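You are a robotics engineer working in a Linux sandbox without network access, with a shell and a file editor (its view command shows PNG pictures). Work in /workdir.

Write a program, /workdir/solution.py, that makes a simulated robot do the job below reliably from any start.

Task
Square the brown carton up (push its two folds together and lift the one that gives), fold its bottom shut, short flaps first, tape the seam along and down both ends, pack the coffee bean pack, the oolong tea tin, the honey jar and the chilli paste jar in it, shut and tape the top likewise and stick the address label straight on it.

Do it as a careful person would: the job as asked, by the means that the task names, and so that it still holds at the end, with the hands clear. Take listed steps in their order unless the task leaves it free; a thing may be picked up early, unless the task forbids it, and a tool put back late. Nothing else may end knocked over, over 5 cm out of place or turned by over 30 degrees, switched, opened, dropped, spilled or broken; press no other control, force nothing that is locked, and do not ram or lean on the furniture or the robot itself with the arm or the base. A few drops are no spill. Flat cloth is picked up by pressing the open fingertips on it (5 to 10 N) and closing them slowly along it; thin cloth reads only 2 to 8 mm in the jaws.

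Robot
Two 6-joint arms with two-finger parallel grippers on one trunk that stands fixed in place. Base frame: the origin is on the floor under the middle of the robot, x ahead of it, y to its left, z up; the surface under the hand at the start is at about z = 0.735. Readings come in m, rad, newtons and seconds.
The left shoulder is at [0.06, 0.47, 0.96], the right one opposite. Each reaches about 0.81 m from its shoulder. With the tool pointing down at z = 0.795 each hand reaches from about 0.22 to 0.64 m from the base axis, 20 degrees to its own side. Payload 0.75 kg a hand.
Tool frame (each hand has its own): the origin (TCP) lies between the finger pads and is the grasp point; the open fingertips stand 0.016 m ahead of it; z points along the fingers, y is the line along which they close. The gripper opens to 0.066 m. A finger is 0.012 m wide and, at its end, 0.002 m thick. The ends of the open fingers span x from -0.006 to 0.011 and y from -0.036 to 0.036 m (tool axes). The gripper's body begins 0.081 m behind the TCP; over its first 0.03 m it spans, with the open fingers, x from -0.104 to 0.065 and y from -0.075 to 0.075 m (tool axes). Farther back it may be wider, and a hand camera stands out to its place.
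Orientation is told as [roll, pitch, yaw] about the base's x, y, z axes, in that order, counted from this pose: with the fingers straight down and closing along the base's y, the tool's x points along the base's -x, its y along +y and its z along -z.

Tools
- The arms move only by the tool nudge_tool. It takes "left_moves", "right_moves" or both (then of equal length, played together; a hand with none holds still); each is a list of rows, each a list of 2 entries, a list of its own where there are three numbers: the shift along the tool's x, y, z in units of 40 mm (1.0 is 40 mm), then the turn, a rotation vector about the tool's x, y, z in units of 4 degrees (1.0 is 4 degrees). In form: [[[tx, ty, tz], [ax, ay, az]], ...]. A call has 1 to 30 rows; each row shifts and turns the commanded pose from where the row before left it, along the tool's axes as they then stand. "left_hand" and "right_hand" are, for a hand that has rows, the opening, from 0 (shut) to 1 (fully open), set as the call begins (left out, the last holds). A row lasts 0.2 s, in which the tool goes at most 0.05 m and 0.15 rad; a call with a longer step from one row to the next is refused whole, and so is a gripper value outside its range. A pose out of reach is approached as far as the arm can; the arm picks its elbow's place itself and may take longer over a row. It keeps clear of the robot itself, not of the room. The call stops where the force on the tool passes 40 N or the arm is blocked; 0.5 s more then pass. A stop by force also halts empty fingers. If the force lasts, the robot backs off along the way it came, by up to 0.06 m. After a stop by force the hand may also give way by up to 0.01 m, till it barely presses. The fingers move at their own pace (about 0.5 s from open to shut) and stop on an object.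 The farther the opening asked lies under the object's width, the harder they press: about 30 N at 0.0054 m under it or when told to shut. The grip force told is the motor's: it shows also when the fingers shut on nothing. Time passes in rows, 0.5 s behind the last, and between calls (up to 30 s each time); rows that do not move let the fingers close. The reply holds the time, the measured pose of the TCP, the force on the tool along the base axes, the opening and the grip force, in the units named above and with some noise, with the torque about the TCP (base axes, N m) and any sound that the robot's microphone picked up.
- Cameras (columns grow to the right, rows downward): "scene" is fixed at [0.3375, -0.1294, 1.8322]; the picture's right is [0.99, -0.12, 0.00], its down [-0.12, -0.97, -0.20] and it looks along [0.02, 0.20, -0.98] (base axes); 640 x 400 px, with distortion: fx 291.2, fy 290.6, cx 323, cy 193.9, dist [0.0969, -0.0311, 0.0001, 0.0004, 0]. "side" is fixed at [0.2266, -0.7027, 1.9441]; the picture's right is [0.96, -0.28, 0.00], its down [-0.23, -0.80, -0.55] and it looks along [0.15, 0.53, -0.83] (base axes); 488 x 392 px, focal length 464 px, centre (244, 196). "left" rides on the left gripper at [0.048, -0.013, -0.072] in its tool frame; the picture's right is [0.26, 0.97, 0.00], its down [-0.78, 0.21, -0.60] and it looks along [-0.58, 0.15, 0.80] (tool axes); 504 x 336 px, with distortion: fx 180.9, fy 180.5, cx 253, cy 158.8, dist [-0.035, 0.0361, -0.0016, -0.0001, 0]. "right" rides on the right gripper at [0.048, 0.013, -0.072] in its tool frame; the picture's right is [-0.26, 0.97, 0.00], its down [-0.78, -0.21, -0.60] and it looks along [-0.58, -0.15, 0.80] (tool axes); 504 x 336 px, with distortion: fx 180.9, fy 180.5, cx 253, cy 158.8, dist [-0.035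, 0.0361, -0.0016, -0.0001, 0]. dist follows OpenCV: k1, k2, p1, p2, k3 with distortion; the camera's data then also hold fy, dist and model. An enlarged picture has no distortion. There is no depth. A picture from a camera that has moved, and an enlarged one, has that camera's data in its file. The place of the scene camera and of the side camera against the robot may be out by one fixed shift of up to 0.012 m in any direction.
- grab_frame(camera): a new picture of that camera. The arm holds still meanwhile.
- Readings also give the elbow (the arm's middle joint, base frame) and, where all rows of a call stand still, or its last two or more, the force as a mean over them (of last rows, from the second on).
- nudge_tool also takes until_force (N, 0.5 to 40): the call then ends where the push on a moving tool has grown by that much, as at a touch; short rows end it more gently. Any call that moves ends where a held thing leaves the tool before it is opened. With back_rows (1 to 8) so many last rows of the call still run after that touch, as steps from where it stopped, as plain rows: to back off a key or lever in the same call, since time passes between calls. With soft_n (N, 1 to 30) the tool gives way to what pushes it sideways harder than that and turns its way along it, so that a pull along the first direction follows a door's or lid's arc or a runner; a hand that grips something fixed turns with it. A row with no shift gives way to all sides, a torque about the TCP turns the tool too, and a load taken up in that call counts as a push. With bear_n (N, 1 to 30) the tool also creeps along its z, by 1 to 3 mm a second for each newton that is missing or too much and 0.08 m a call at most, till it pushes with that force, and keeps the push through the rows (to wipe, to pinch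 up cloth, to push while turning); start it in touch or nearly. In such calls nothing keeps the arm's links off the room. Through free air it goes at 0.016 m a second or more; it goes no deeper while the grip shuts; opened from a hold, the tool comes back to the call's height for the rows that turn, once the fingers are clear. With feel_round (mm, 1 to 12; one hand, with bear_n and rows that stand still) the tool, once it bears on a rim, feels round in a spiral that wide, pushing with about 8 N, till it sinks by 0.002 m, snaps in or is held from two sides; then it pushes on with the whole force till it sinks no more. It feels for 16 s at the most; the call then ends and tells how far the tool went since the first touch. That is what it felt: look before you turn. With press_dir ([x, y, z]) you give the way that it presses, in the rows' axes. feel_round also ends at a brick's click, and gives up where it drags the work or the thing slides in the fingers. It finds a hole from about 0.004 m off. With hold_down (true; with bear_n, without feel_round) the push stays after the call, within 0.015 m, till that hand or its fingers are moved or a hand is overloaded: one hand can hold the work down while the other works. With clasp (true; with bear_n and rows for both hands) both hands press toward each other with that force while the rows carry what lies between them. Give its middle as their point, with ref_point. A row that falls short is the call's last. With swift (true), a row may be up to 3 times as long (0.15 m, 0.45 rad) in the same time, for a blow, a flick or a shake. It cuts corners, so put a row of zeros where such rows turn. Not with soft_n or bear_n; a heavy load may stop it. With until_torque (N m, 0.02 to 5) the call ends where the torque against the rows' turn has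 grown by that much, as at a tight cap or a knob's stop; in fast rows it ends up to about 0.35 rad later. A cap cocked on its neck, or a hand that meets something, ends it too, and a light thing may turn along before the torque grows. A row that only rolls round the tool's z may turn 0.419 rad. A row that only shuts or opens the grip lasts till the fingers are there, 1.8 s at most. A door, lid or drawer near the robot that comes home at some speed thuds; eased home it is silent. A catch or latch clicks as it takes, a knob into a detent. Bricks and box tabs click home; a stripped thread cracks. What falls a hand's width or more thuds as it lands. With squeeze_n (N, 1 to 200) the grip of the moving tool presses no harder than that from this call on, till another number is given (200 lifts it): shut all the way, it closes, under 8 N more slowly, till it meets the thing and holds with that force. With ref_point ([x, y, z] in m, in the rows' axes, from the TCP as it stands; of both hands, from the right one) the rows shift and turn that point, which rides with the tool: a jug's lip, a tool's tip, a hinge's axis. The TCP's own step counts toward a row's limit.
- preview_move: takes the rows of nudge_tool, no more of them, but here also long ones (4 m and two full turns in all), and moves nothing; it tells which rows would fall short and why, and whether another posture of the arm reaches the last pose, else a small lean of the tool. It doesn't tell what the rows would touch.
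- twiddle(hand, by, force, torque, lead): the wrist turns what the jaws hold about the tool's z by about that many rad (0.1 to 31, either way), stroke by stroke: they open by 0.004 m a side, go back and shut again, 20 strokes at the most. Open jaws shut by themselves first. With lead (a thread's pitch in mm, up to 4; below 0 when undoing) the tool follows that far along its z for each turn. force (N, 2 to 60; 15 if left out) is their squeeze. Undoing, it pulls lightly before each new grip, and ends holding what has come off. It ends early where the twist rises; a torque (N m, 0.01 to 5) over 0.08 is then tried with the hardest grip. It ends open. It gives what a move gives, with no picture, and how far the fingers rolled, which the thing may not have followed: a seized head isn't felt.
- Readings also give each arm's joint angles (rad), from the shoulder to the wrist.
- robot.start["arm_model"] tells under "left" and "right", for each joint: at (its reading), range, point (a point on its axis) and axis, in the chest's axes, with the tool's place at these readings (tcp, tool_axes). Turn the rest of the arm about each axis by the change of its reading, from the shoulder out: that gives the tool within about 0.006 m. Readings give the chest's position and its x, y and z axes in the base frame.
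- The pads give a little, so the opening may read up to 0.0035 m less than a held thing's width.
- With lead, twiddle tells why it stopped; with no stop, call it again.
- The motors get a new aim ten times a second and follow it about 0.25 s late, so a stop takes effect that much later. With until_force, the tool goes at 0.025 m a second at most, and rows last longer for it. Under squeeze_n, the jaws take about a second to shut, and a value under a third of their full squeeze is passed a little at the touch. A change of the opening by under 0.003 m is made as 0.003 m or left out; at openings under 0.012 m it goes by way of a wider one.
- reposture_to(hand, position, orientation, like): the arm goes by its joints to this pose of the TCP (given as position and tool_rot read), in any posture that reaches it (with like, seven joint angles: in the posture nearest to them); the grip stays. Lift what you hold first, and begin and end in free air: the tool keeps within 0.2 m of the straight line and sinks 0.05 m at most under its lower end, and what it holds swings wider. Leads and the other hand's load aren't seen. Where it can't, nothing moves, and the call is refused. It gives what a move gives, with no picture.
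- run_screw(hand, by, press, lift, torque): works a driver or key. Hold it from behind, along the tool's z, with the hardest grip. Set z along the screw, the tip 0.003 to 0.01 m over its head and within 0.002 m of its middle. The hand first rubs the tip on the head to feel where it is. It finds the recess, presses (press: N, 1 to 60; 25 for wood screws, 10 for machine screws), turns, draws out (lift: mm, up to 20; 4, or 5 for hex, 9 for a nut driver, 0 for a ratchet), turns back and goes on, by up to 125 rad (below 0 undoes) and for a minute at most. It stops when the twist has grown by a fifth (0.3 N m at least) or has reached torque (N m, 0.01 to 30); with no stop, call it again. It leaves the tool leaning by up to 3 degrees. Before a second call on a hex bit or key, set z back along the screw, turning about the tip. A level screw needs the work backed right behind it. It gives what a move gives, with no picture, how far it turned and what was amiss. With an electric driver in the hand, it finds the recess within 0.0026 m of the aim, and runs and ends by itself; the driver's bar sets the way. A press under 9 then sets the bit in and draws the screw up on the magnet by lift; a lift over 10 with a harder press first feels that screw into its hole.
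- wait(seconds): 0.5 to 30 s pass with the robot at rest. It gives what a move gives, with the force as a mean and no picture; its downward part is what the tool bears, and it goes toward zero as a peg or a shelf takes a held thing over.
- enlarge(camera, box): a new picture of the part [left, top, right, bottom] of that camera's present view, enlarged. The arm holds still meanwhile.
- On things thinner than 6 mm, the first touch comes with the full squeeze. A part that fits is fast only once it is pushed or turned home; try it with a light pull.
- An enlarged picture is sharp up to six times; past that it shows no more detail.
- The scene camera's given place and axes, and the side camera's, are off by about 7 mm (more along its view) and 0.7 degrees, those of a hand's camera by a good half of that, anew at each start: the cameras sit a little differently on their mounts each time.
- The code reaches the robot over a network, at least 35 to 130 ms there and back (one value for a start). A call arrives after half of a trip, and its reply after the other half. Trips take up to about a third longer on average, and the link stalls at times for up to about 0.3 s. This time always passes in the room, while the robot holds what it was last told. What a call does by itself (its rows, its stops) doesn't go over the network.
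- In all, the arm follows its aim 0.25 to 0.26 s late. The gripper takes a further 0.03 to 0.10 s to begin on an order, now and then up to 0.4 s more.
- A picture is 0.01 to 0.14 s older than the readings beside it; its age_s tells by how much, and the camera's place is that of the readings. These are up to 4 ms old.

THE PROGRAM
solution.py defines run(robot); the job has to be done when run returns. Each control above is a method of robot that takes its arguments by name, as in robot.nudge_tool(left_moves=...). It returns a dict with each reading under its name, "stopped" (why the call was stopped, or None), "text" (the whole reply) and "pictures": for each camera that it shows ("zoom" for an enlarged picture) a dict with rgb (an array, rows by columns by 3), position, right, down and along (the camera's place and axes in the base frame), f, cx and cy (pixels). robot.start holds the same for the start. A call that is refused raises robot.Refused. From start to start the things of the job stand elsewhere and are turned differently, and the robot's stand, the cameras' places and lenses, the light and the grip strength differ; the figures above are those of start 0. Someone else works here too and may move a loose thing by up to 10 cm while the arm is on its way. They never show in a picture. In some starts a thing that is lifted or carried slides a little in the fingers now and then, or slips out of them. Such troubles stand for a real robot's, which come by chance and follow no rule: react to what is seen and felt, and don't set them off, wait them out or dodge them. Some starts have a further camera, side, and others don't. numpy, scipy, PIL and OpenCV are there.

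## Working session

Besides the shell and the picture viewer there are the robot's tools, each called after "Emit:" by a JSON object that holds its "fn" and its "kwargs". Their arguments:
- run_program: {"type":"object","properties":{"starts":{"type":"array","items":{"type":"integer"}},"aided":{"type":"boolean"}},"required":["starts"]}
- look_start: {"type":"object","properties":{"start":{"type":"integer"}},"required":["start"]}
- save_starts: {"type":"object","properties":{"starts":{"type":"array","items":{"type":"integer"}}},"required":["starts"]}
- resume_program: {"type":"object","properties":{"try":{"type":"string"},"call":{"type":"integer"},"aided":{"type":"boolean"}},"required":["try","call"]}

Start 0 reads:
time: 0.0
left_position: [0.4201, 0.4015, 0.9981]
left_tool_rot: [0.003, 0.01, -0.002]
left_ft_force: [0.2, -0.6, 0.4]
left_ft_torque: [0.01, 0.03, -0.01]
left_width: 0.066
left_finger_force: 0.1
left_joint angles: [0.188, 0.051, 0.0, 1.717, -0.002, 1.386, 0.187]
left_elbow: [0.1331, 0.4559, 1.2569]
right_position: [0.2891, -0.0231, 1.0355]
right_tool_rot: [-0.014, 0.007, 0.002]
right_ft_force: [-0.2, -0.3, 0.3]
right_ft_torque: [-0.01, -0.02, -0.01]
right_width: 0.066
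right_finger_force: 0.0
right_joint angles: [1.096, 0.562, 0.0, 0.831, 0.002, 1.765, 1.094]
right_elbow: [0.1559, -0.2828, 1.182]
chest position: [0.0001, 0.0, 0.96]
chest axes: [[1.0, 0.0, 0.0], [0.0, 1.0, 0.0], [0.0, 0.0, 1.0]]
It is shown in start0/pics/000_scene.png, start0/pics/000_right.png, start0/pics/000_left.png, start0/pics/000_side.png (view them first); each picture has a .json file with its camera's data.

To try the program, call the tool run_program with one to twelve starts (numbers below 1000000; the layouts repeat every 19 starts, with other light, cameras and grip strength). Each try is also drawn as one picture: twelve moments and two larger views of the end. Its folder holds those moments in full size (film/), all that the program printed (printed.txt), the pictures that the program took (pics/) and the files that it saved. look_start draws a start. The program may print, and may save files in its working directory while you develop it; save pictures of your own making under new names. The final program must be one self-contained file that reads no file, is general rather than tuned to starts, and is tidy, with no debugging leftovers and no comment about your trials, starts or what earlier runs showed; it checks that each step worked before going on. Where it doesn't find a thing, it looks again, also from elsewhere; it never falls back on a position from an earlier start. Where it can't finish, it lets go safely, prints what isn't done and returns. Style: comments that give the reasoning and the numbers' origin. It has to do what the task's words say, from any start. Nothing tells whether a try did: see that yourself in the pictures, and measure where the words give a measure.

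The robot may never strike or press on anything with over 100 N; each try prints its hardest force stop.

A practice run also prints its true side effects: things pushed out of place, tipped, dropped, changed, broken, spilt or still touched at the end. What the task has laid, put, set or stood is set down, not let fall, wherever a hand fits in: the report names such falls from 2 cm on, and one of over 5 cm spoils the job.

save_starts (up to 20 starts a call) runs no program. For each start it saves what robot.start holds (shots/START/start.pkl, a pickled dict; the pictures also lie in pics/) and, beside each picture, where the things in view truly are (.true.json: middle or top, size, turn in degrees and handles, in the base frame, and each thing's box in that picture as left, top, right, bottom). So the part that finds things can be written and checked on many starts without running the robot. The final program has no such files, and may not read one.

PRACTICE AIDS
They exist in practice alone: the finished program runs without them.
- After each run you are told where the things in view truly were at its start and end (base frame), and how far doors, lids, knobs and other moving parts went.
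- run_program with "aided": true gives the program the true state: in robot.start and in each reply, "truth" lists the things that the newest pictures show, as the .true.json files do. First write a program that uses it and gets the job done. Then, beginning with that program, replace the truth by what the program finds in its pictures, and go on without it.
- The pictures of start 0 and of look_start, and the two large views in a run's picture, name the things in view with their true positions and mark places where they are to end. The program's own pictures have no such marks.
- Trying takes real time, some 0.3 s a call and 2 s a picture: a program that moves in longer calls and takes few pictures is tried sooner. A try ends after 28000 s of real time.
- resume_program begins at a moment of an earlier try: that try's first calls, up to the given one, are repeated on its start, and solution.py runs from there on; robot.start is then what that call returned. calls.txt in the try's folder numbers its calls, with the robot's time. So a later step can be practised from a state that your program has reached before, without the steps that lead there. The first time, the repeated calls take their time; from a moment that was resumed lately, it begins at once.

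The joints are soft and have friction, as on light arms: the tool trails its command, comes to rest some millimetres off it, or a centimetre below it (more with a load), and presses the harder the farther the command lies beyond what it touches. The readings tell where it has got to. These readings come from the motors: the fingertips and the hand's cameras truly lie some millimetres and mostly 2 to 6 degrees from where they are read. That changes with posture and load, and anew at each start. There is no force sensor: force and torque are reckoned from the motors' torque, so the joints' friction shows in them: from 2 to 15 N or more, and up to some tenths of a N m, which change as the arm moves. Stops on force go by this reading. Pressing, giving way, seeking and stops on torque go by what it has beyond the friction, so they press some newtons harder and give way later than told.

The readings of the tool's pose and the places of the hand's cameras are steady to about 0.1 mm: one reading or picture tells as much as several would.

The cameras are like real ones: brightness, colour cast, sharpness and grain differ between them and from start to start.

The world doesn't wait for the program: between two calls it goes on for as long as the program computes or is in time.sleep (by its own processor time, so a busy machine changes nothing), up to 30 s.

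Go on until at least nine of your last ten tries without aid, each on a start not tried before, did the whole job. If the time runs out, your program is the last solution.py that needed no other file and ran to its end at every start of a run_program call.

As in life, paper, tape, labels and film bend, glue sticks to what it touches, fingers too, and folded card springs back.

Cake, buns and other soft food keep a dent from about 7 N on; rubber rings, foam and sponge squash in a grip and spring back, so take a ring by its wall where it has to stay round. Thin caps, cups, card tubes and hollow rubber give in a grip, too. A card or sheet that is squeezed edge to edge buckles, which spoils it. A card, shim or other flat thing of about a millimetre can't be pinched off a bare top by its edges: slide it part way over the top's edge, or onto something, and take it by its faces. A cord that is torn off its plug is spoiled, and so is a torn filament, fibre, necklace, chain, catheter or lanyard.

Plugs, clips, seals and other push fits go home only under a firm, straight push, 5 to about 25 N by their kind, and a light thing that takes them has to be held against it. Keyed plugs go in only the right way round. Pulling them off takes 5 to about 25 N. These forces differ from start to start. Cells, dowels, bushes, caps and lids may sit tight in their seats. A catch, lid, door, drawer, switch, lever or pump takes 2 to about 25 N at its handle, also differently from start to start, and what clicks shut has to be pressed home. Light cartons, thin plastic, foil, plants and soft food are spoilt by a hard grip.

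```bash
cd /workdir; ls -laR . | head -50; nproc; free -g; python3 -V
```

```text
.:
total 16
drwxr-xr-x  4 agent agent 4096 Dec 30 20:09 .
drwxr-xr-x 22 root  root  4096 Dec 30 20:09 ..
drwxr-xr-x  2 agent agent 4096 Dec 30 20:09 pics
drwxr-xr-x  3 agent agent 4096 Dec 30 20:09 start0

./pics:
total 8
drwxr-xr-x 2 agent agent 4096 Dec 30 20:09 .
drwxr-xr-x 4 agent agent 4096 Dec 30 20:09 ..

./start0:
total 12
drwxr-xr-x 3 agent agent 4096 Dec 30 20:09 .
drwxr-xr-x 4 agent agent 4096 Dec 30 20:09 ..
drwxr-xr-x 2 agent agent 4096 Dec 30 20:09 pics

./start0/pics:
total 1244
drwxr-xr-x 2 agent agent   4096 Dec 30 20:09 .
drwxr-xr-x 3 agent agent   4096 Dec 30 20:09 ..
-rw-r--r-- 1 agent agent    275 Jan  1  1970 000_left.json
-rw-r--r-- 1 agent agent 269876 Jan  1  1970 000_left.png
-rw-r--r-- 1 agent agent    279 Jan  1  1970 000_right.json
-rw-r--r-- 1 agent agent 253972 Jan  1  1970 000_right.png
-rw-r--r-- 1 agent agent    276 Jan  1  1970 000_scene.json
-rw-r--r-- 1 agent agent 389139 Jan  1  1970 000_scene.png
-rw-r--r-- 1 agent agent    199 Jan  1  1970 000_side.json
-rw-r--r-- 1 agent agent 327661 Jan  1  1970 000_side.png
2
               total        used        free      shared  buff/cache   available
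Mem:               3           0           3           0           0           3
Swap:              0           0           0
Python 3.13.15
```

View /workdir/start0/pics/000_scene.png

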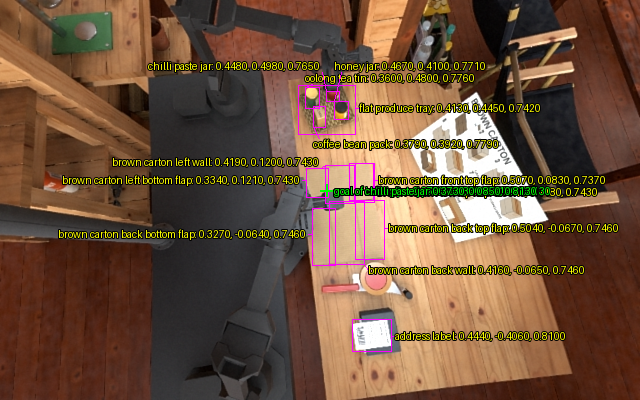

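View /workdir/start0/pics/000_side.png

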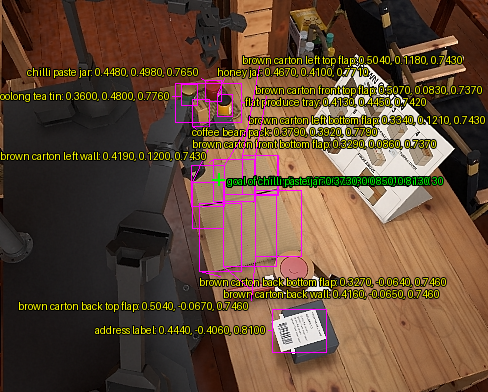

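View /workdir/start0/pics/000_left.png

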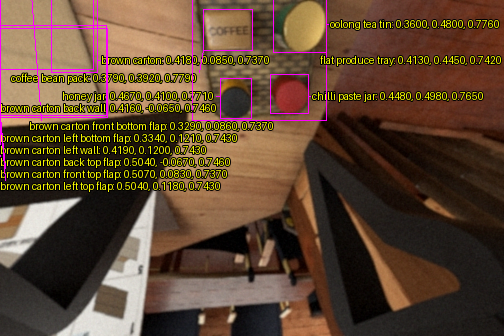

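View /workdir/start0/pics/000_right.png

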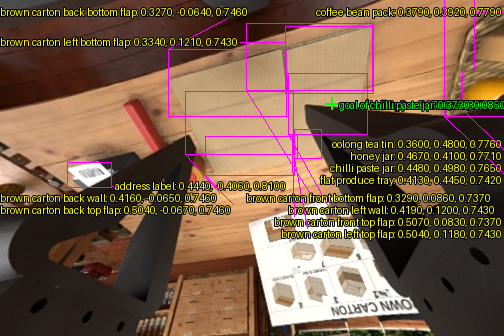

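Emit:
{"fn": "save_starts", "kwargs": {"starts": [0,1,2,3,4,5,6,7,8,9,10,11,12,13,14,15,16,17,18]}}

```text
shots/0: start.pkl, pics/000_scene.true.json, pics/000_right.true.json, pics/000_left.true.json, pics/000_side.true.json
shots/1: start.pkl, pics/000_scene.true.json, pics/000_right.true.json, pics/000_left.true.json, pics/000_side.true.json
shots/2: start.pkl, pics/000_scene.true.json, pics/000_right.true.json, pics/000_left.true.json, pics/000_side.true.json
shots/3: start.pkl, pics/000_scene.true.json, pics/000_right.true.json, pics/000_left.true.json, pics/000_side.true.json
shots/4: start.pkl, pics/000_scene.true.json, pics/000_right.true.json, pics/000_left.true.json, pics/000_side.true.json
shots/5: start.pkl, pics/000_scene.true.json, pics/000_right.true.json, pics/000_left.true.json, pics/000_side.true.json
shots/6: start.pkl, pics/000_scene.true.json, pics/000_right.true.json, pics/000_left.true.json, pics/000_side.true.json
shots/7: start.pkl, pics/000_scene.true.json, pics/000_right.true.json, pics/000_left.true.json, pics/000_side.true.json
shots/8: start.pkl, pics/000_scene.true.json, pics/000_right.true.json, pics/000_left.true.json, pics/000_side.true.json
shots/9: start.pkl, pics/000_scene.true.json, pics/000_right.true.json, pics/000_left.true.json, pics/000_side.true.json
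shots/10: start.pkl, pics/000_scene.true.json, pics/000_right.true.json, pics/000_left.true.json, pics/000_side.true.json
shots/11: start.pkl, pics/000_scene.true.json, pics/000_right.true.json, pics/000_left.true.json, pics/000_side.true.json
shots/12: start.pkl, pics/000_scene.true.json, pics/000_right.true.json, pics/000_left.true.json, pics/000_side.true.json
shots/13: start.pkl, pics/000_scene.true.json, pics/000_right.true.json, pics/000_left.true.json, pics/000_side.true.json
shots/14: start.pkl, pics/000_scene.true.json, pics/000_right.true.json, pics/000_left.true.json, pics/000_side.true.json
shots/15: start.pkl, pics/000_scene.true.json, pics/000_right.true.json, pics/000_left.true.json, pics/000_side.true.json
shots/16: start.pkl, pics/000_scene.true.json, pics/000_right.true.json, pics/000_left.true.json, pics/000_side.true.json
shots/17: start.pkl, pics/000_scene.true.json, pics/000_right.true.json, pics/000_left.true.json, pics/000_side.true.json
shots/18: start.pkl, pics/000_scene.true.json, pics/000_right.true.json, pics/000_left.true.json, pics/000_side.true.json
```

```bash
cd /workdir; cat start0/pics/*.json; ls shots shots/0 shots/0/*; pip list 2>/dev/null | head -50
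```

```text
{"position": [0.3729, 0.3883, 1.0708], "right": [-0.2547, 0.967, 0.0063], "down": [0.7824, 0.2023, 0.589], "along": [0.5683, 0.1549, -0.8081], "f": 180.9, "cx": 253.0, "cy": 158.8, "fy": 180.5, "dist": [-0.035, 0.0361, -0.0016, -0.0001, 0], "model": "radial", "age_s": 0.106}{"position": [0.241, -0.0097, 1.1084], "right": [0.2546, 0.9669, -0.0154], "down": [0.7806, -0.1961, 0.5936], "along": [0.5709, -0.1632, -0.8047], "f": 180.9, "cx": 253.0, "cy": 158.8, "fy": 180.5, "dist": [-0.035, 0.0361, -0.0016, -0.0001, 0], "model": "radial", "age_s": 0.103}{"position": [0.3375, -0.1294, 1.8322], "right": [0.9926, -0.1218, 0.0], "down": [-0.1192, -0.9718, -0.2036], "along": [0.0248, 0.2021, -0.9791], "f": 291.2, "cx": 323.0, "cy": 193.9, "fy": 290.6, "dist": [0.0969, -0.0311, 0.0001, 0.0004, 0], "model": "radial", "age_s": 0.12}{"position": [0.2266, -0.7027, 1.9441], "right": [0.9611, -0.2762, 0.0], "down": [-0.2305, -0.8019, -0.5512], "along": [0.1523, 0.5297, -0.8344], "f": 464.5, "cx": 244.0, "cy": 196.0, "age_s": 0.124}shots/0/start.pkl

shots:
0
1
10
11
12
13
14
15
16
17
18
2
3
4
5
6
7
8
9

shots/0:
pics
start.pkl

shots/0/pics:
000_left.json
000_left.png
000_left.true.json
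000_right.json
000_right.png
000_right.true.json
000_scene.json
000_scene.png
000_scene.true.json
000_side.json
000_side.png
000_side.true.json
```

```bash
cd /workdir; cat shots/0/pics/000_scene.true.json; echo; python3 -c "
import pickle
d=pickle.load(open('shots/0/start.pkl','rb'))
for k,v in d.items():
    if k=='pictures':
        for c,p in v.items(): print(c,{a:(b if a!='rgb' else b.shape) for a,b in p.items()})
    else: print(k,repr(v))
"
```

```text
{"time_s": 0.0, "things": [{"name": "brown carton", "centre": [0.418, 0.085, 0.737], "size": [0.22, 0.101, 0.004], "yaw": -91.0, "tilt": 0, "foot_top_z": [0.735, 0.738]}, {"name": "coffee bean pack", "centre": [0.379, 0.392, 0.779], "size": [0.052, 0.036, 0.078], "yaw": 102.0, "tilt": 0, "foot_top_z": [0.74, 0.818], "box": [313, 106, 325, 127]}, {"name": "brown carton inside", "top": [0.373, 0.085, 0.813], "size": [0.208, 0.138], "yaw": -91.0}, {"name": "oolong tea tin", "centre": [0.36, 0.48, 0.776], "size": [0.05, 0.05, 0.072], "yaw": 102.0, "tilt": 0, "foot_top_z": [0.74, 0.812], "box": [305, 87, 319, 108]}, {"name": "honey jar", "centre": [0.467, 0.41, 0.771], "size": [0.048, 0.048, 0.062], "yaw": 102.0, "tilt": 0, "foot_top_z": [0.74, 0.802], "box": [334, 101, 348, 119]}, {"name": "chilli paste jar", "centre": [0.448, 0.498, 0.765], "size": [0.052, 0.052, 0.05], "yaw": 102.0, "tilt": 0, "foot_top_z": [0.74, 0.79], "box": [326, 91, 339, 101]}, {"name": "address label", "centre": [0.444, -0.406, 0.81], "size": [0.076, 0.114, 0.0], "yaw": -90.0, "tilt": 0, "foot_top_z": [0.809, 0.811], "box": [352, 319, 391, 351]}, {"name": "flat produce tray", "centre": [0.413, 0.445, 0.742], "size": [0.18, 0.19, 0.014], "yaw": 102.0, "tilt": 0, "foot_top_z": [0.735, 0.749], "box": [298, 85, 355, 134]}, {"name": "brown carton back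 bottom flap", "centre": [0.327, -0.064, 0.746], "handles": [[0.296, -0.099, 0.746]], "moves": "turns", "axis": [-0.02, -1.0, 0.0], "pivot": [0.365, -0.065, 0.746], "now": 0.0, "shut_open": [90.0, 0.0], "box": [312, 208, 335, 265]}, {"name": "brown carton front bottom flap", "centre": [0.329, 0.086, 0.737], "handles": [[0.3, 0.122, 0.737]], "moves": "turns", "axis": [0.02, 1.0, 0.0], "pivot": [0.367, 0.085, 0.737], "now": 0.0, "shut_open": [90.0, 0.0]}, {"name": "brown carton back wall", "centre": [0.416, -0.065, 0.746], "moves": "turns", "axis": [-1.0, 0.02, 0.0], "pivot": [0.414, -0.175, 0.744], "now": 178.0, "shut_open": [90.0, 0.0], "box": [329, 201, 364, 264]}, {"name": "brown carton left bottom flap", "centre": [0.334, 0.121, 0.743], "handles": [[0.304, 0.098, 0.744]], "moves": "turns", "axis": [-0.02, -1.0, 0.03], "pivot": [0.372, 0.12, 0.743], "now": 0.0, "shut_open": [90.0, 0.0], "box": [306, 168, 328, 197]}, {"name": "brown carton left wall", "centre": [0.419, 0.12, 0.743], "moves": "turns", "axis": [-1.0, 0.02, 0.0], "pivot": [0.417, 0.045, 0.744], "now": 2.0, "shut_open": [90.0, 0.0], "box": [325, 165, 354, 203]}, {"name": "brown carton back top flap", "centre": [0.504, -0.067, 0.746], "handles": [[0.534, -0.067, 0.746]], "moves": "turns", "axis": [0.02, 1.0, 0.0], "pivot": [0.466, -0.066, 0.746], "now": 0.0, "shut_open": [90.0, 0.0], "box": [355, 200, 384, 259]}, {"name": "brown carton front top flap", "centre": [0.507, 0.083, 0.737], "handles": [[0.537, 0.083, 0.737]], "moves": "turns", "axis": [-0.02, -1.0, 0.0], "pivot": [0.469, 0.084, 0.737], "now": 0.0, "shut_open": [90.0, 0.0], "box": [355, 163, 374, 202]}, {"name": "brown carton left top flap", "centre": [0.504, 0.118, 0.743], "handles": [[0.533, 0.118, 0.743]], "moves": "turns", "axis": [0.02, 1.0, -0.03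], "pivot": [0.465, 0.119, 0.743], "now": 0.0, "shut_open": [90.0, 0.0], "box": [349, 163, 373, 200]}]}
stopped None
text 'time: 0.0\nleft_position: [0.4201, 0.4015, 0.9981]\nleft_tool_rot: [0.003, 0.01, -0.002]\nleft_ft_force: [0.2, -0.6, 0.4]\nleft_ft_torque: [0.01, 0.03, -0.01]\nleft_width: 0.066\nleft_finger_force: 0.1\nleft_joint angles: [0.188, 0.051, 0.0, 1.717, -0.002, 1.386, 0.187]\nleft_elbow: [0.1331, 0.4559, 1.2569]\nright_position: [0.2891, -0.0231, 1.0355]\nright_tool_rot: [-0.014, 0.007, 0.002]\nright_ft_force: [-0.2, -0.3, 0.3]\nright_ft_torque: [-0.01, -0.02, -0.01]\nright_width: 0.066\nright_finger_force: 0.0\nright_joint angles: [1.096, 0.562, 0.0, 0.831, 0.002, 1.765, 1.094]\nright_elbow: [0.1559, -0.2828, 1.182]\nchest position: [0.0001, 0.0, 0.96]\nchest axes: [[1.0, 0.0, 0.0], [0.0, 1.0, 0.0], [0.0, 0.0, 1.0]]'
time 0.0
left_position [0.4201, 0.4015, 0.9981]
left_tool_rot [0.003, 0.01, -0.002]
left_ft_force [0.2, -0.6, 0.4]
left_ft_torque [0.01, 0.03, -0.01]
left_width 0.066
left_finger_force 0.1
left_joint angles [0.188, 0.051, 0.0, 1.717, -0.002, 1.386, 0.187]
left_elbow [0.1331, 0.4559, 1.2569]
right_position [0.2891, -0.0231, 1.0355]
right_tool_rot [-0.014, 0.007, 0.002]
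right_ft_force [-0.2, -0.3, 0.3]
right_ft_torque [-0.01, -0.02, -0.01]
right_width 0.066
right_finger_force 0.0
right_joint angles [1.096, 0.562, 0.0, 0.831, 0.002, 1.765, 1.094]
right_elbow [0.1559, -0.2828, 1.182]
chest position [0.0001, 0.0, 0.96]
chest axes [[1.0, 0.0, 0.0], [0.0, 1.0, 0.0], [0.0, 0.0, 1.0]]
scene {'position': array([ 0.3375, -0.1294,  1.8322]), 'right': array([ 0.9926, -0.1218,  0.    ]), 'down': array([-0.1192, -0.9718, -0.2036]), 'along': array([ 0.0248,  0.2021, -0.9791]), 'f': 291.2, 'cx': 323.0, 'cy': 193.9, 'fy': 290.6, 'dist': array([ 0.0969, -0.0311,  0.0001,  0.0004,  0.    ]), 'model': 'radial', 'age_s': 0.12, 'rgb': (400, 640, 3)}
right {'position': array([ 0.241 , -0.0097,  1.1084]), 'right': array([ 0.2546,  0.9669, -0.0154]), 'down': array([ 0.7806, -0.1961,  0.5936]), 'along': array([ 0.5709, -0.1632, -0.8047]), 'f': 180.9, 'cx': 253.0, 'cy': 158.8, 'fy': 180.5, 'dist': array([-0.035 ,  0.0361, -0.0016, -0.0001,  0.    ]), 'model': 'radial', 'age_s': 0.103, 'rgb': (336, 504, 3)}
left {'position': array([0.3729, 0.3883, 1.0708]), 'right': array([-0.2547,  0.967 ,  0.0063]), 'down': array([0.7824, 0.2023, 0.589 ]), 'along': array([ 0.5683,  0.1549, -0.8081]), 'f': 180.9, 'cx': 253.0, 'cy': 158.8, 'fy': 180.5, 'dist': array([-0.035 ,  0.0361, -0.0016, -0.0001,  0.    ]), 'model': 'radial', 'age_s': 0.106, 'rgb': (336, 504, 3)}
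side {'position': array([ 0.2266, -0.7027,  1.9441]), 'right': array([ 0.9611, -0.2762,  0.    ]), 'down': array([-0.2305, -0.8019, -0.5512]), 'along': array([ 0.1523,  0.5297, -0.8344]), 'f': 464.5, 'cx': 244.0, 'cy': 196.0, 'age_s': 0.124, 'rgb': (392, 488, 3)}
arm_model {'left': {'at': [0.18867, 0.05079, 0.0, 1.71723, -0.00105, 1.38562, 0.1864], 'range': [[-3.05433, 3.05433], [-1.81514, 1.22173], [0.0, 0.0], [0.03491, 3.10669], [-3.05433, 3.05433], [-1.8326, 2.19911], [-3.05433, 3.05433]], 'point': [[0.06, 0.47, -0.048], [0.06, 0.47, 0.0], [0.06, 0.47, 0.0], [0.1334, 0.456, 0.2966], [0.326, 0.4192, 0.2574], [0.4224, 0.4008, 0.2378], [0.4211, 0.4012, 0.1331]], 'axis': [[0.0, 0.0, -1.0], [0.1875, 0.9823, 0.0], [0.0, 0.0, 0.0], [0.1875, 0.9823, 0.0], [-0.9632, 0.1839, 0.196], [0.1877, 0.9822, 0.001], [0.0117, -0.0032, 0.9999]], 'slides': [False, False, False, False, False, False, False], 'tcp': [0.4201, 0.4015, 0.0381], 'tool_axes': [[-0.9999, 0.0016, 0.0109], [0.0016, 1.0, 0.0032], [-0.0109, 0.0032, -0.9999]]}, 'right': {'at': [1.09676, 0.56182, 0.0, 0.83113, 0.00087, 1.7647, 1.09485], 'range': [[-3.05433, 3.05433], [-1.81514, 1.22173], [0.0, 0.0], [0.03491, 3.10669], [-3.05433, 3.05433], [-1.8326, 2.19911], [-3.05433, 3.05433]], 'point': [[0.06, -0.47, -0.0481], [0.06, -0.47, 0.0], [0.06, -0.47, 0.0], [0.156, -0.283, 0.2222], [0.2458, -0.1078, 0.2575], [0.2908, -0.0203, 0.2752], [0.2899, -0.0217, 0.1705]], 'axis': [[0.0, 0.0, 1.0], [-0.8897, 0.4565, 0.0], [0.0, 0.0, 0.0], [-0.8897, 0.4565, 0.0], [0.4494, 0.8757, 0.1768], [-0.8898, 0.4564, 0.0009], [-0.0082, -0.014, -0.9999]], 'slides': [False, False, False, False, False, False, False], 'tcp': [0.2892, -0.0231, 0.0755], 'tool_axes': [[-1.0, -0.0011, 0.0074], [-0.0012, 0.9999, -0.014], [-0.0074, -0.014, -0.9999]]}}
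```

```bash
cd /workdir
python3 -c "
import pickle,json,glob
for s in range(19):
    T={}
    for f in glob.glob(f'shots/{s}/pics/*.true.json'):
        for t in json.load(open(f))['things']: T[t['name']]=t
    print('----',s)
    for n,t in T.items():
        if 'flap' in n or 'wall' in n: continue
        print('  ',n,t.get('centre',t.get('top')),t.get('size'),t.get('yaw'),t.get('foot_top_z'))
    print('  ',[n[13:] for n in T if 'flap' in n or 'wall' in n])
"
```

```text
---- 0
   brown carton [0.418, 0.085, 0.737] [0.22, 0.101, 0.004] -91.0 [0.735, 0.738]
   coffee bean pack [0.379, 0.392, 0.779] [0.052, 0.036, 0.078] 102.0 [0.74, 0.818]
   brown carton inside [0.373, 0.085, 0.813] [0.208, 0.138] -91.0 None
   oolong tea tin [0.36, 0.48, 0.776] [0.05, 0.05, 0.072] 102.0 [0.74, 0.812]
   honey jar [0.467, 0.41, 0.771] [0.048, 0.048, 0.062] 102.0 [0.74, 0.802]
   chilli paste jar [0.448, 0.498, 0.765] [0.052, 0.052, 0.05] 102.0 [0.74, 0.79]
   address label [0.444, -0.406, 0.81] [0.076, 0.114, 0.0] -90.0 [0.809, 0.811]
   flat produce tray [0.413, 0.445, 0.742] [0.18, 0.19, 0.014] 102.0 [0.735, 0.749]
   ['back bottom flap', 'front bottom flap', 'back wall', 'left bottom flap', 'left wall', 'back top flap', 'front top flap', 'left top flap']
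---- 1
   brown carton [0.374, 0.029, 0.737] [0.22, 0.101, 0.004] -87.0 [0.735, 0.738]
   coffee bean pack [0.33, 0.372, 0.779] [0.052, 0.036, 0.078] 70.0 [0.74, 0.818]
   brown carton inside [0.329, 0.027, 0.813] [0.208, 0.138] -87.0 None
   oolong tea tin [0.362, 0.456, 0.776] [0.05, 0.05, 0.072] 70.0 [0.74, 0.812]
   honey jar [0.414, 0.34, 0.771] [0.048, 0.048, 0.062] 70.0 [0.74, 0.802]
   chilli paste jar [0.446, 0.424, 0.765] [0.052, 0.052, 0.05] 70.0 [0.74, 0.79]
   address label [0.394, -0.456, 0.81] [0.076, 0.114, 0.0] -90.0 [0.809, 0.811]
   flat produce tray [0.388, 0.398, 0.742] [0.18, 0.19, 0.014] 70.0 [0.735, 0.749]
   ['left bottom flap', 'front bottom flap', 'left wall', 'back bottom flap', 'back wall', 'left top flap', 'right wall', 'front top flap']
---- 2
   brown carton [0.421, 0.072, 0.737] [0.22, 0.101, 0.004] -95.0 [0.735, 0.738]
   coffee bean pack [0.436, 0.263, 0.779] [0.052, 0.036, 0.078] 171.0 [0.74, 0.818]
   brown carton inside [0.377, 0.076, 0.813] [0.208, 0.138] -95.0 None
   oolong tea tin [0.347, 0.278, 0.776] [0.05, 0.05, 0.072] 171.0 [0.74, 0.812]
   honey jar [0.451, 0.352, 0.771] [0.048, 0.048, 0.062] 171.0 [0.74, 0.802]
   chilli paste jar [0.362, 0.367, 0.765] [0.052, 0.052, 0.05] 171.0 [0.74, 0.79]
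   address label [0.444, -0.406, 0.81] [0.076, 0.114, 0.0] -90.0 [0.809, 0.811]
   red tape gun [0.455, -0.261, 0.764] [0.307, 0.125, 0.058] 1.0 [0.735, 0.793]
   ['back bottom flap', 'back wall', 'front bottom flap', 'back top flap', 'left bottom flap', 'left wall', 'front top flap', 'left top flap']
---- 3
   brown carton [0.373, 0.016, 0.737] [0.22, 0.101, 0.004] -91.0 [0.735, 0.738]
   coffee bean pack [0.516, 0.232, 0.779] [0.052, 0.036, 0.078] -172.0 [0.74, 0.818]
   brown carton inside [0.329, 0.017, 0.813] [0.208, 0.138] -91.0 None
   oolong tea tin [0.427, 0.219, 0.776] [0.05, 0.05, 0.072] -172.0 [0.74, 0.812]
   honey jar [0.503, 0.321, 0.771] [0.048, 0.048, 0.062] -172.0 [0.74, 0.802]
   chilli paste jar [0.414, 0.308, 0.765] [0.052, 0.052, 0.05] -172.0 [0.74, 0.79]
   address label [0.394, -0.456, 0.81] [0.076, 0.114, 0.0] -90.0 [0.809, 0.811]
   flat produce tray [0.465, 0.27, 0.742] [0.18, 0.19, 0.014] -172.0 [0.735, 0.749]
   ['back wall', 'back bottom flap', 'left wall', 'front bottom flap', 'back top flap', 'left bottom flap', 'front top flap', 'left top flap']
---- 4
   brown carton [0.375, 0.031, 0.737] [0.22, 0.101, 0.004] -84.0 [0.735, 0.738]
   coffee bean pack [0.396, 0.375, 0.779] [0.052, 0.036, 0.078] -49.0 [0.74, 0.818]
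   brown carton inside [0.331, 0.026, 0.813] [0.208, 0.138] -84.0 None
   oolong tea tin [0.455, 0.307, 0.776] [0.05, 0.05, 0.072] -49.0 [0.74, 0.812]
   honey jar [0.328, 0.316, 0.771] [0.048, 0.048, 0.062] -49.0 [0.74, 0.802]
   chilli paste jar [0.387, 0.248, 0.765] [0.052, 0.052, 0.05] -49.0 [0.74, 0.79]
   address label [0.394, -0.456, 0.81] [0.076, 0.114, 0.0] -90.0 [0.809, 0.811]
   red tape gun [0.407, -0.299, 0.764] [0.307, 0.125, 0.058] 4.0 [0.735, 0.793]
   ['back wall', 'back bottom flap', 'front bottom flap', 'back top flap', 'left wall', 'left bottom flap', 'front top flap', 'left top flap']
---- 5
   brown carton [0.418, 0.076, 0.737] [0.22, 0.101, 0.004] -102.0 [0.735, 0.738]
   coffee bean pack [0.449, 0.445, 0.779] [0.052, 0.036, 0.078] 0.0 [0.74, 0.818]
   brown carton inside [0.375, 0.085, 0.813] [0.208, 0.138] -102.0 None
   oolong tea tin [0.539, 0.445, 0.776] [0.05, 0.05, 0.072] 0.0 [0.74, 0.812]
   honey jar [0.449, 0.355, 0.771] [0.048, 0.048, 0.062] 0.0 [0.74, 0.802]
   chilli paste jar [0.539, 0.355, 0.765] [0.052, 0.052, 0.05] 0.0 [0.74, 0.79]
   address label [0.444, -0.406, 0.81] [0.076, 0.114, 0.0] -90.0 [0.809, 0.811]
   flat produce tray [0.494, 0.4, 0.742] [0.18, 0.19, 0.014] 0.0 [0.735, 0.749]
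   ['back wall', 'back bottom flap', 'back top flap', 'front bottom flap', 'left wall', 'left bottom flap', 'front top flap', 'left top flap']
---- 6
   brown carton [0.445, 0.229, 0.737] [0.22, 0.101, 0.004] -90.0 [0.735, 0.738]
   coffee bean pack [0.482, 0.45, 0.779] [0.052, 0.036, 0.078] -158.0 [0.74, 0.818]
   brown carton inside [0.4, 0.229, 0.813] [0.208, 0.138] -90.0 None
   oolong tea tin [0.399, 0.417, 0.776] [0.05, 0.05, 0.072] -158.0 [0.74, 0.812]
   honey jar [0.449, 0.533, 0.771] [0.048, 0.048, 0.062] -158.0 [0.74, 0.802]
   chilli paste jar [0.366, 0.5, 0.765] [0.052, 0.052, 0.05] -158.0 [0.74, 0.79]
   address label [0.444, -0.256, 0.81] [0.076, 0.114, 0.0] -90.0 [0.809, 0.811]
   flat produce tray [0.424, 0.475, 0.742] [0.18, 0.19, 0.014] -158.0 [0.735, 0.749]
   label feeder [0.47, -0.256, 0.772] [0.12, 0.118, 0.075] -90.0 [0.735, 0.81]
   ['left bottom flap', 'left wall', 'front bottom flap', 'left top flap']
---- 7
   brown carton [0.361, 0.13, 0.737] [0.22, 0.101, 0.004] -91.0 [0.735, 0.738]
   coffee bean pack [0.369, 0.528, 0.779] [0.052, 0.036, 0.078] -28.0 [0.74, 0.818]
   brown carton inside [0.316, 0.131, 0.813] [0.208, 0.138] -91.0 None
   oolong tea tin [0.449, 0.486, 0.776] [0.05, 0.05, 0.072] -28.0 [0.74, 0.812]
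   honey jar [0.327, 0.449, 0.771] [0.048, 0.048, 0.062] -28.0 [0.74, 0.802]
   chilli paste jar [0.406, 0.406, 0.765] [0.052, 0.052, 0.05] -28.0 [0.74, 0.79]
   address label [0.394, -0.356, 0.81] [0.076, 0.114, 0.0] -90.0 [0.809, 0.811]
   label feeder [0.42, -0.356, 0.772] [0.12, 0.118, 0.075] -90.0 [0.735, 0.81]
   red tape gun [0.419, -0.195, 0.764] [0.307, 0.125, 0.058] 4.0 [0.735, 0.793]
   flat produce tray [0.388, 0.467, 0.742] [0.18, 0.19, 0.014] -28.0 [0.735, 0.749]
   ['left bottom flap', 'left wall', 'front bottom flap']
---- 8
   brown carton [0.372, 0.176, 0.737] [0.22, 0.101, 0.004] -92.0 [0.735, 0.738]
   coffee bean pack [0.43, 0.433, 0.779] [0.052, 0.036, 0.078] -127.0 [0.74, 0.818]
   brown carton inside [0.328, 0.178, 0.813] [0.208, 0.138] -92.0 None
   oolong tea tin [0.375, 0.362, 0.776] [0.05, 0.05, 0.072] -127.0 [0.74, 0.812]
   honey jar [0.359, 0.488, 0.771] [0.048, 0.048, 0.062] -127.0 [0.74, 0.802]
   chilli paste jar [0.304, 0.417, 0.765] [0.052, 0.052, 0.05] -127.0 [0.74, 0.79]
   address label [0.394, -0.306, 0.81] [0.076, 0.114, 0.0] -90.0 [0.809, 0.811]
   flat produce tray [0.367, 0.425, 0.742] [0.18, 0.19, 0.014] -127.0 [0.735, 0.749]
   red tape gun [0.409, -0.165, 0.764] [0.307, 0.125, 0.058] 0.0 [0.735, 0.793]
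   ['back bottom flap', 'back wall', 'back top flap', 'front bottom flap', 'left bottom flap', 'left wall', 'front top flap']
---- 9
   brown carton [0.475, 0.043, 0.737] [0.22, 0.101, 0.004] -84.0 [0.735, 0.738]
   coffee bean pack [0.486, 0.291, 0.779] [0.052, 0.036, 0.078] 117.0 [0.74, 0.818]
   brown carton inside [0.431, 0.038, 0.813] [0.208, 0.138] -84.0 None
   oolong tea tin [0.445, 0.371, 0.776] [0.05, 0.05, 0.072] 117.0 [0.74, 0.812]
   honey jar [0.566, 0.332, 0.771] [0.048, 0.048, 0.062] 117.0 [0.74, 0.802]
   chilli paste jar [0.525, 0.412, 0.765] [0.052, 0.052, 0.05] 117.0 [0.74, 0.79]
   address label [0.494, -0.456, 0.81] [0.076, 0.114, 0.0] -90.0 [0.809, 0.811]
   flat produce tray [0.505, 0.351, 0.742] [0.18, 0.19, 0.014] 117.0 [0.735, 0.749]
   ['left bottom flap', 'left wall', 'back bottom flap', 'left top flap', 'front bottom flap', 'front top flap', 'back wall', 'back top flap']
---- 10
   brown carton [0.445, 0.179, 0.737] [0.22, 0.101, 0.004] -90.0 [0.735, 0.738]
   coffee bean pack [0.494, 0.545, 0.779] [0.052, 0.036, 0.078] -129.0 [0.74, 0.818]
   brown carton inside [0.4, 0.179, 0.813] [0.208, 0.138] -90.0 None
   oolong tea tin [0.437, 0.476, 0.776] [0.05, 0.05, 0.072] -129.0 [0.74, 0.812]
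   honey jar [0.425, 0.602, 0.771] [0.048, 0.048, 0.062] -129.0 [0.74, 0.802]
   chilli paste jar [0.368, 0.533, 0.765] [0.052, 0.052, 0.05] -129.0 [0.74, 0.79]
   address label [0.444, -0.306, 0.81] [0.076, 0.114, 0.0] -90.0 [0.809, 0.811]
   red tape gun [0.476, -0.171, 0.764] [0.307, 0.125, 0.058] 0.0 [0.735, 0.793]
   ['back bottom flap', 'back wall', 'front bottom flap', 'left bottom flap', 'back top flap', 'left wall', 'front top flap', 'left top flap']
---- 11
   coffee bean pack [0.52, 0.31, 0.779] [0.052, 0.036, 0.078] 102.0 [0.74, 0.818]
   brown carton inside [0.45, 0.029, 0.813] [0.208, 0.138] -90.0 None
   oolong tea tin [0.502, 0.398, 0.776] [0.05, 0.05, 0.072] 102.0 [0.74, 0.812]
   honey jar [0.608, 0.328, 0.771] [0.048, 0.048, 0.062] 102.0 [0.74, 0.802]
   chilli paste jar [0.59, 0.416, 0.765] [0.052, 0.052, 0.05] 102.0 [0.74, 0.79]
   address label [0.494, -0.456, 0.81] [0.076, 0.114, 0.0] -90.0 [0.809, 0.811]
   ['back bottom flap', 'right bottom flap', 'front bottom flap', 'left bottom flap', 'back wall', 'right wall', 'left wall', 'back top flap', 'front top flap', 'left top flap']
---- 12
   brown carton [0.436, 0.242, 0.737] [0.22, 0.101, 0.004] -95.0 [0.735, 0.738]
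   coffee bean pack [0.496, 0.608, 0.779] [0.052, 0.036, 0.078] -66.0 [0.74, 0.818]
   brown carton inside [0.391, 0.245, 0.813] [0.208, 0.138] -95.0 None
   oolong tea tin [0.534, 0.526, 0.776] [0.05, 0.05, 0.072] -66.0 [0.74, 0.812]
   honey jar [0.414, 0.57, 0.771] [0.048, 0.048, 0.062] -66.0 [0.74, 0.802]
   chilli paste jar [0.452, 0.488, 0.765] [0.052, 0.052, 0.05] -66.0 [0.74, 0.79]
   address label [0.444, -0.256, 0.81] [0.076, 0.114, 0.0] -90.0 [0.809, 0.811]
   red tape gun [0.448, -0.112, 0.764] [0.307, 0.125, 0.058] 0.0 [0.735, 0.793]
   label feeder [0.47, -0.256, 0.772] [0.12, 0.118, 0.075] -90.0 [0.735, 0.81]
   ['back bottom flap', 'back wall', 'back top flap', 'front bottom flap', 'left bottom flap', 'left wall', 'front top flap']
---- 13
   brown carton [0.378, 0.239, 0.737] [0.22, 0.101, 0.004] -93.0 [0.735, 0.738]
   coffee bean pack [0.33, 0.616, 0.779] [0.052, 0.036, 0.078] -11.0 [0.74, 0.818]
   brown carton inside [0.334, 0.241, 0.813] [0.208, 0.138] -93.0 None
   oolong tea tin [0.419, 0.599, 0.776] [0.05, 0.05, 0.072] -11.0 [0.74, 0.812]
   honey jar [0.313, 0.527, 0.771] [0.048, 0.048, 0.062] -11.0 [0.74, 0.802]
   chilli paste jar [0.402, 0.51, 0.765] [0.052, 0.052, 0.05] -11.0 [0.74, 0.79]
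   address label [0.394, -0.256, 0.81] [0.076, 0.114, 0.0] -90.0 [0.809, 0.811]
   red tape gun [0.422, -0.106, 0.764] [0.307, 0.125, 0.058] -2.0 [0.735, 0.793]
   label feeder [0.42, -0.256, 0.772] [0.12, 0.118, 0.075] -90.0 [0.735, 0.81]
   flat produce tray [0.366, 0.563, 0.742] [0.18, 0.19, 0.014] -11.0 [0.735, 0.749]
   ['back wall', 'back bottom flap', 'back top flap', 'front bottom flap', 'front top flap', 'left wall']
---- 14
   coffee bean pack [0.527, 0.384, 0.779] [0.052, 0.036, 0.078] 102.0 [0.74, 0.818]
   brown carton inside [0.377, 0.071, 0.813] [0.208, 0.138] -95.0 None
   oolong tea tin [0.508, 0.472, 0.776] [0.05, 0.05, 0.072] 102.0 [0.74, 0.812]
   honey jar [0.615, 0.403, 0.771] [0.048, 0.048, 0.062] 102.0 [0.74, 0.802]
   chilli paste jar [0.596, 0.491, 0.765] [0.052, 0.052, 0.05] 102.0 [0.74, 0.79]
   address label [0.444, -0.406, 0.81] [0.076, 0.114, 0.0] -90.0 [0.809, 0.811]
   ['back bottom flap', 'back wall', 'right bottom flap', 'front bottom flap', 'right wall', 'left bottom flap', 'left wall', 'back top flap', 'front top flap', 'left top flap']
---- 15
   brown carton [0.43, 0.176, 0.737] [0.22, 0.101, 0.004] -87.0 [0.735, 0.738]
   coffee bean pack [0.509, 0.482, 0.779] [0.052, 0.036, 0.078] -72.0 [0.74, 0.818]
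   brown carton inside [0.385, 0.173, 0.813] [0.208, 0.138] -87.0 None
   oolong tea tin [0.537, 0.397, 0.776] [0.05, 0.05, 0.072] -72.0 [0.74, 0.812]
   honey jar [0.424, 0.454, 0.771] [0.048, 0.048, 0.062] -72.0 [0.74, 0.802]
   chilli paste jar [0.451, 0.369, 0.765] [0.052, 0.052, 0.05] -72.0 [0.74, 0.79]
   address label [0.444, -0.306, 0.81] [0.076, 0.114, 0.0] -90.0 [0.809, 0.811]
   flat produce tray [0.48, 0.425, 0.742] [0.18, 0.19, 0.014] -72.0 [0.735, 0.749]
   red tape gun [0.453, -0.164, 0.764] [0.307, 0.125, 0.058] 3.0 [0.735, 0.793]
   ['back bottom flap', 'back wall', 'front bottom flap', 'left bottom flap', 'back top flap', 'left wall', 'front top flap']
---- 16
   brown carton [0.42, 0.117, 0.737] [0.22, 0.101, 0.004] -93.0 [0.735, 0.738]
   coffee bean pack [0.439, 0.409, 0.779] [0.052, 0.036, 0.078] 16.0 [0.74, 0.818]
   brown carton inside [0.375, 0.12, 0.813] [0.208, 0.138] -93.0 None
   oolong tea tin [0.526, 0.434, 0.776] [0.05, 0.05, 0.072] 16.0 [0.74, 0.812]
   honey jar [0.464, 0.322, 0.771] [0.048, 0.048, 0.062] 16.0 [0.74, 0.802]
   chilli paste jar [0.551, 0.347, 0.765] [0.052, 0.052, 0.05] 16.0 [0.74, 0.79]
   address label [0.444, -0.356, 0.81] [0.076, 0.114, 0.0] -90.0 [0.809, 0.811]
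   flat produce tray [0.495, 0.378, 0.742] [0.18, 0.19, 0.014] 16.0 [0.735, 0.749]
   ['back bottom flap', 'left bottom flap', 'back wall', 'left wall', 'front bottom flap', 'left top flap', 'back top flap', 'front top flap']
---- 17
   brown carton [0.445, 0.08, 0.737] [0.22, 0.101, 0.004] -90.0 [0.735, 0.738]
   coffee bean pack [0.35, 0.324, 0.779] [0.052, 0.036, 0.078] 95.0 [0.74, 0.818]
   brown carton inside [0.4, 0.079, 0.813] [0.208, 0.138] -90.0 None
   oolong tea tin [0.343, 0.414, 0.776] [0.05, 0.05, 0.072] 95.0 [0.74, 0.812]
   honey jar [0.44, 0.331, 0.771] [0.048, 0.048, 0.062] 95.0 [0.74, 0.802]
   chilli paste jar [0.433, 0.421, 0.765] [0.052, 0.052, 0.05] 95.0 [0.74, 0.79]
   address label [0.444, -0.406, 0.81] [0.076, 0.114, 0.0] -90.0 [0.809, 0.811]
   ['back bottom flap', 'back wall', 'right bottom flap', 'front bottom flap', 'left bottom flap', 'left wall', 'back top flap', 'front top flap', 'left top flap']
---- 18
   brown carton [0.411, 0.177, 0.737] [0.22, 0.101, 0.004] -79.0 [0.735, 0.738]
   coffee bean pack [0.483, 0.458, 0.779] [0.052, 0.036, 0.078] -160.0 [0.74, 0.818]
   brown carton inside [0.367, 0.168, 0.813] [0.208, 0.138] -79.0 None
   oolong tea tin [0.398, 0.428, 0.776] [0.05, 0.05, 0.072] -160.0 [0.74, 0.812]
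   honey jar [0.452, 0.543, 0.771] [0.048, 0.048, 0.062] -160.0 [0.74, 0.802]
   chilli paste jar [0.368, 0.513, 0.765] [0.052, 0.052, 0.05] -160.0 [0.74, 0.79]
   address label [0.444, -0.306, 0.81] [0.076, 0.114, 0.0] -90.0 [0.809, 0.811]
   red tape gun [0.459, -0.153, 0.764] [0.307, 0.125, 0.058] -2.0 [0.735, 0.793]
   flat produce tray [0.425, 0.486, 0.742] [0.18, 0.19, 0.014] -160.0 [0.735, 0.749]
   ['back bottom flap', 'back wall', 'front bottom flap', 'left bottom flap', 'left wall', 'back top flap', 'front top flap']
```

```bash
cd /workdir; mkdir -p v; python3 -c "
import pickle,numpy as np,cv2
ims=[]
for s in range(19):
    d=pickle.load(open(f'shots/{s}/start.pkl','rb'))
    im=d['pictures']['scene']['rgb'].copy()
    cv2.putText(im,str(s),(5,25),0,1,(255,255,0),2)
    ims.append(im); print(s,im.shape,d['pictures']['scene']['position'],d['pictures']['scene']['f'],d['pictures']['side']['position'] if 'side' in d['pictures'] else None,d['chest position'],d['arm_model']['left']['point'][1],d['left_position'],d['right_position'])
for k in range(0,19,6):
    a=ims[k:k+6]
    while len(a)<6:a.append(np.zeros_like(ims[0]))
    a=[cv2.resize(x,(640,400)) for x in a]
    cv2.imwrite(f'v/sc{k}.png',np.vstack([np.hstack(a[i:i+2]) for i in (0,2,4)])[:,:,::-1])
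"
```

```text
0 (400, 640, 3) [ 0.3375 -0.1294  1.8322] 291.2 [ 0.2266 -0.7027  1.9441] [0.0001, 0.0, 0.96] [0.06, 0.47, 0.0] [0.4201, 0.4015, 0.9981] [0.2891, -0.0231, 1.0355]
1 (400, 640, 3) [0.3945 0.4052 2.1311] 465.3 [ 0.2579 -0.7042  1.5162] [0.0, 0.0001, 0.9601] [0.06, 0.47, 0.0] [0.3791, 0.2823, 1.0262] [0.29, -0.0011, 1.0352]
2 (400, 640, 3) [ 0.1142 -0.0577  1.7691] 515.0 [0.3857 0.7569 1.3842] [0.0001, 0.0001, 0.9599] [0.06, 0.47, 0.0] [0.3291, 0.2963, 1.0788] [0.35, -0.0472, 0.97]
3 (400, 640, 3) [0.1092 0.0113 1.7729] 504.9 [-0.0672  1.2568  1.7905] [-0.0, 0.0001, 0.9601] [0.06, 0.47, 0.0] [0.3758, 0.2623, 1.0464] [0.3483, -0.0612, 0.9953]
4 (400, 640, 3) [ 0.1591 -0.021   1.7901] 520.8 [-0.5321 -1.1779  1.7218] [-0.0001, 0.0001, 0.96] [0.06, 0.47, 0.0] [0.4207, 0.347, 1.0621] [0.3473, -0.0672, 0.9709]
5 (400, 640, 3) [0.2287 0.0616 1.8222] 492.0 [0.0368 0.5678 1.5605] [0.0001, -0.0001, 0.9599] [0.06, 0.47, 0.0] [0.4044, 0.389, 1.0242] [0.353, -0.0186, 0.9986]
6 (400, 640, 3) [0.211  0.087  1.8927] 540.4 [-0.0426 -0.5227  1.5848] [-0.0, -0.0001, 0.9601] [0.06, 0.47, 0.0] [0.3213, 0.4873, 1.0534] [0.3958, -0.4707, 1.0367]
7 (400, 640, 3) [ 0.0176 -0.0302  1.8053] 438.1 [-0.1778 -0.7398  1.8101] [-0.0, 0.0, 0.96] [0.06, 0.47, 0.0] [0.2595, 0.3686, 1.0989] [0.3958, -0.4707, 1.0367]
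8 (400, 640, 3) [-0.0551  0.1131  2.1414] 540.9 [-0.4318 -0.4434  1.7708] [-0.0, -0.0001, 0.9602] [0.06, 0.47, 0.0] [0.3162, 0.3988, 1.0241] [0.2883, 0.0205, 0.9694]
9 (400, 640, 3) [0.2851 0.1881 1.8002] 387.3 [ 0.214  -0.5394  1.6452] [0.0, -0.0001, 0.96] [0.06, 0.47, 0.0] [0.404, 0.2543, 1.0001] [0.2846, -0.0559, 1.0661]
10 (400, 640, 3) [0.1714 0.2415 1.8485] 496.1 [0.0459 0.8325 1.4797] [0.0, -0.0, 0.9602] [0.06, 0.47, 0.0] [0.2699, 0.3856, 1.1246] [0.2894, 0.0094, 0.9945]
11 (400, 640, 3) [0.246  0.2846 1.8105] 399.4 [ 0.2017 -0.7354  1.5102] [-0.0, 0.0, 0.96] [0.06, 0.47, 0.0] [0.3355, 0.2494, 1.092] [0.3487, -0.061, 1.0194]
12 (400, 640, 3) [0.0054 0.421  2.1237] 540.9 [0.3059 0.9784 1.4229] [-0.0001, -0.0, 0.9599] [0.06, 0.47, 0.0] [0.3652, 0.3979, 1.0939] [0.3532, 0.0135, 0.9696]
13 (400, 640, 3) [0.2055 0.1473 1.8063] 485.7 [-0.1401 -0.7783  2.1733] [-0.0002, 0.0001, 0.9601] [0.06, 0.47, 0.0] [0.3781, 0.4653, 1.0667] [0.3539, 0.0094, 0.97]
14 (400, 640, 3) [0.1986 0.3222 1.8132] 414.3 [ 0.3314 -0.7394  1.4839] [0.0001, -0.0001, 0.9598] [0.06, 0.47, 0.0] [0.3545, 0.2914, 1.0606] [0.3534, -0.0125, 0.9695]
15 (400, 640, 3) [0.1937 0.2452 1.7414] 381.0 [ 0.4087 -0.4326  1.6232] [-0.0001, -0.0001, 0.96] [0.06, 0.47, 0.0] [0.3272, 0.4753, 1.0169] [0.2896, 0.0124, 1.0399]
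16 (400, 640, 3) [0.2383 0.151  1.7848] 477.1 [0.4047 0.7429 1.4786] [0.0001, 0.0, 0.96] [0.06, 0.47, 0.0] [0.3466, 0.283, 1.0223] [0.2899, -0.0, 1.0346]
17 (400, 640, 3) [0.4735 0.0771 1.8518] 376.8 [ 0.2095 -0.7582  1.4199] [-0.0001, 0.0001, 0.9601] [0.06, 0.47, 0.0] [0.3924, 0.4135, 1.1197] [0.354, -0.008, 0.9948]
18 (400, 640, 3) [0.2548 0.0562 1.7956] 480.0 [ 0.4556 -0.563   1.5109] [0.0001, -0.0, 0.9602] [0.06, 0.47, 0.0] [0.3771, 0.4618, 1.0807] [0.289, 0.0132, 0.9698]
```

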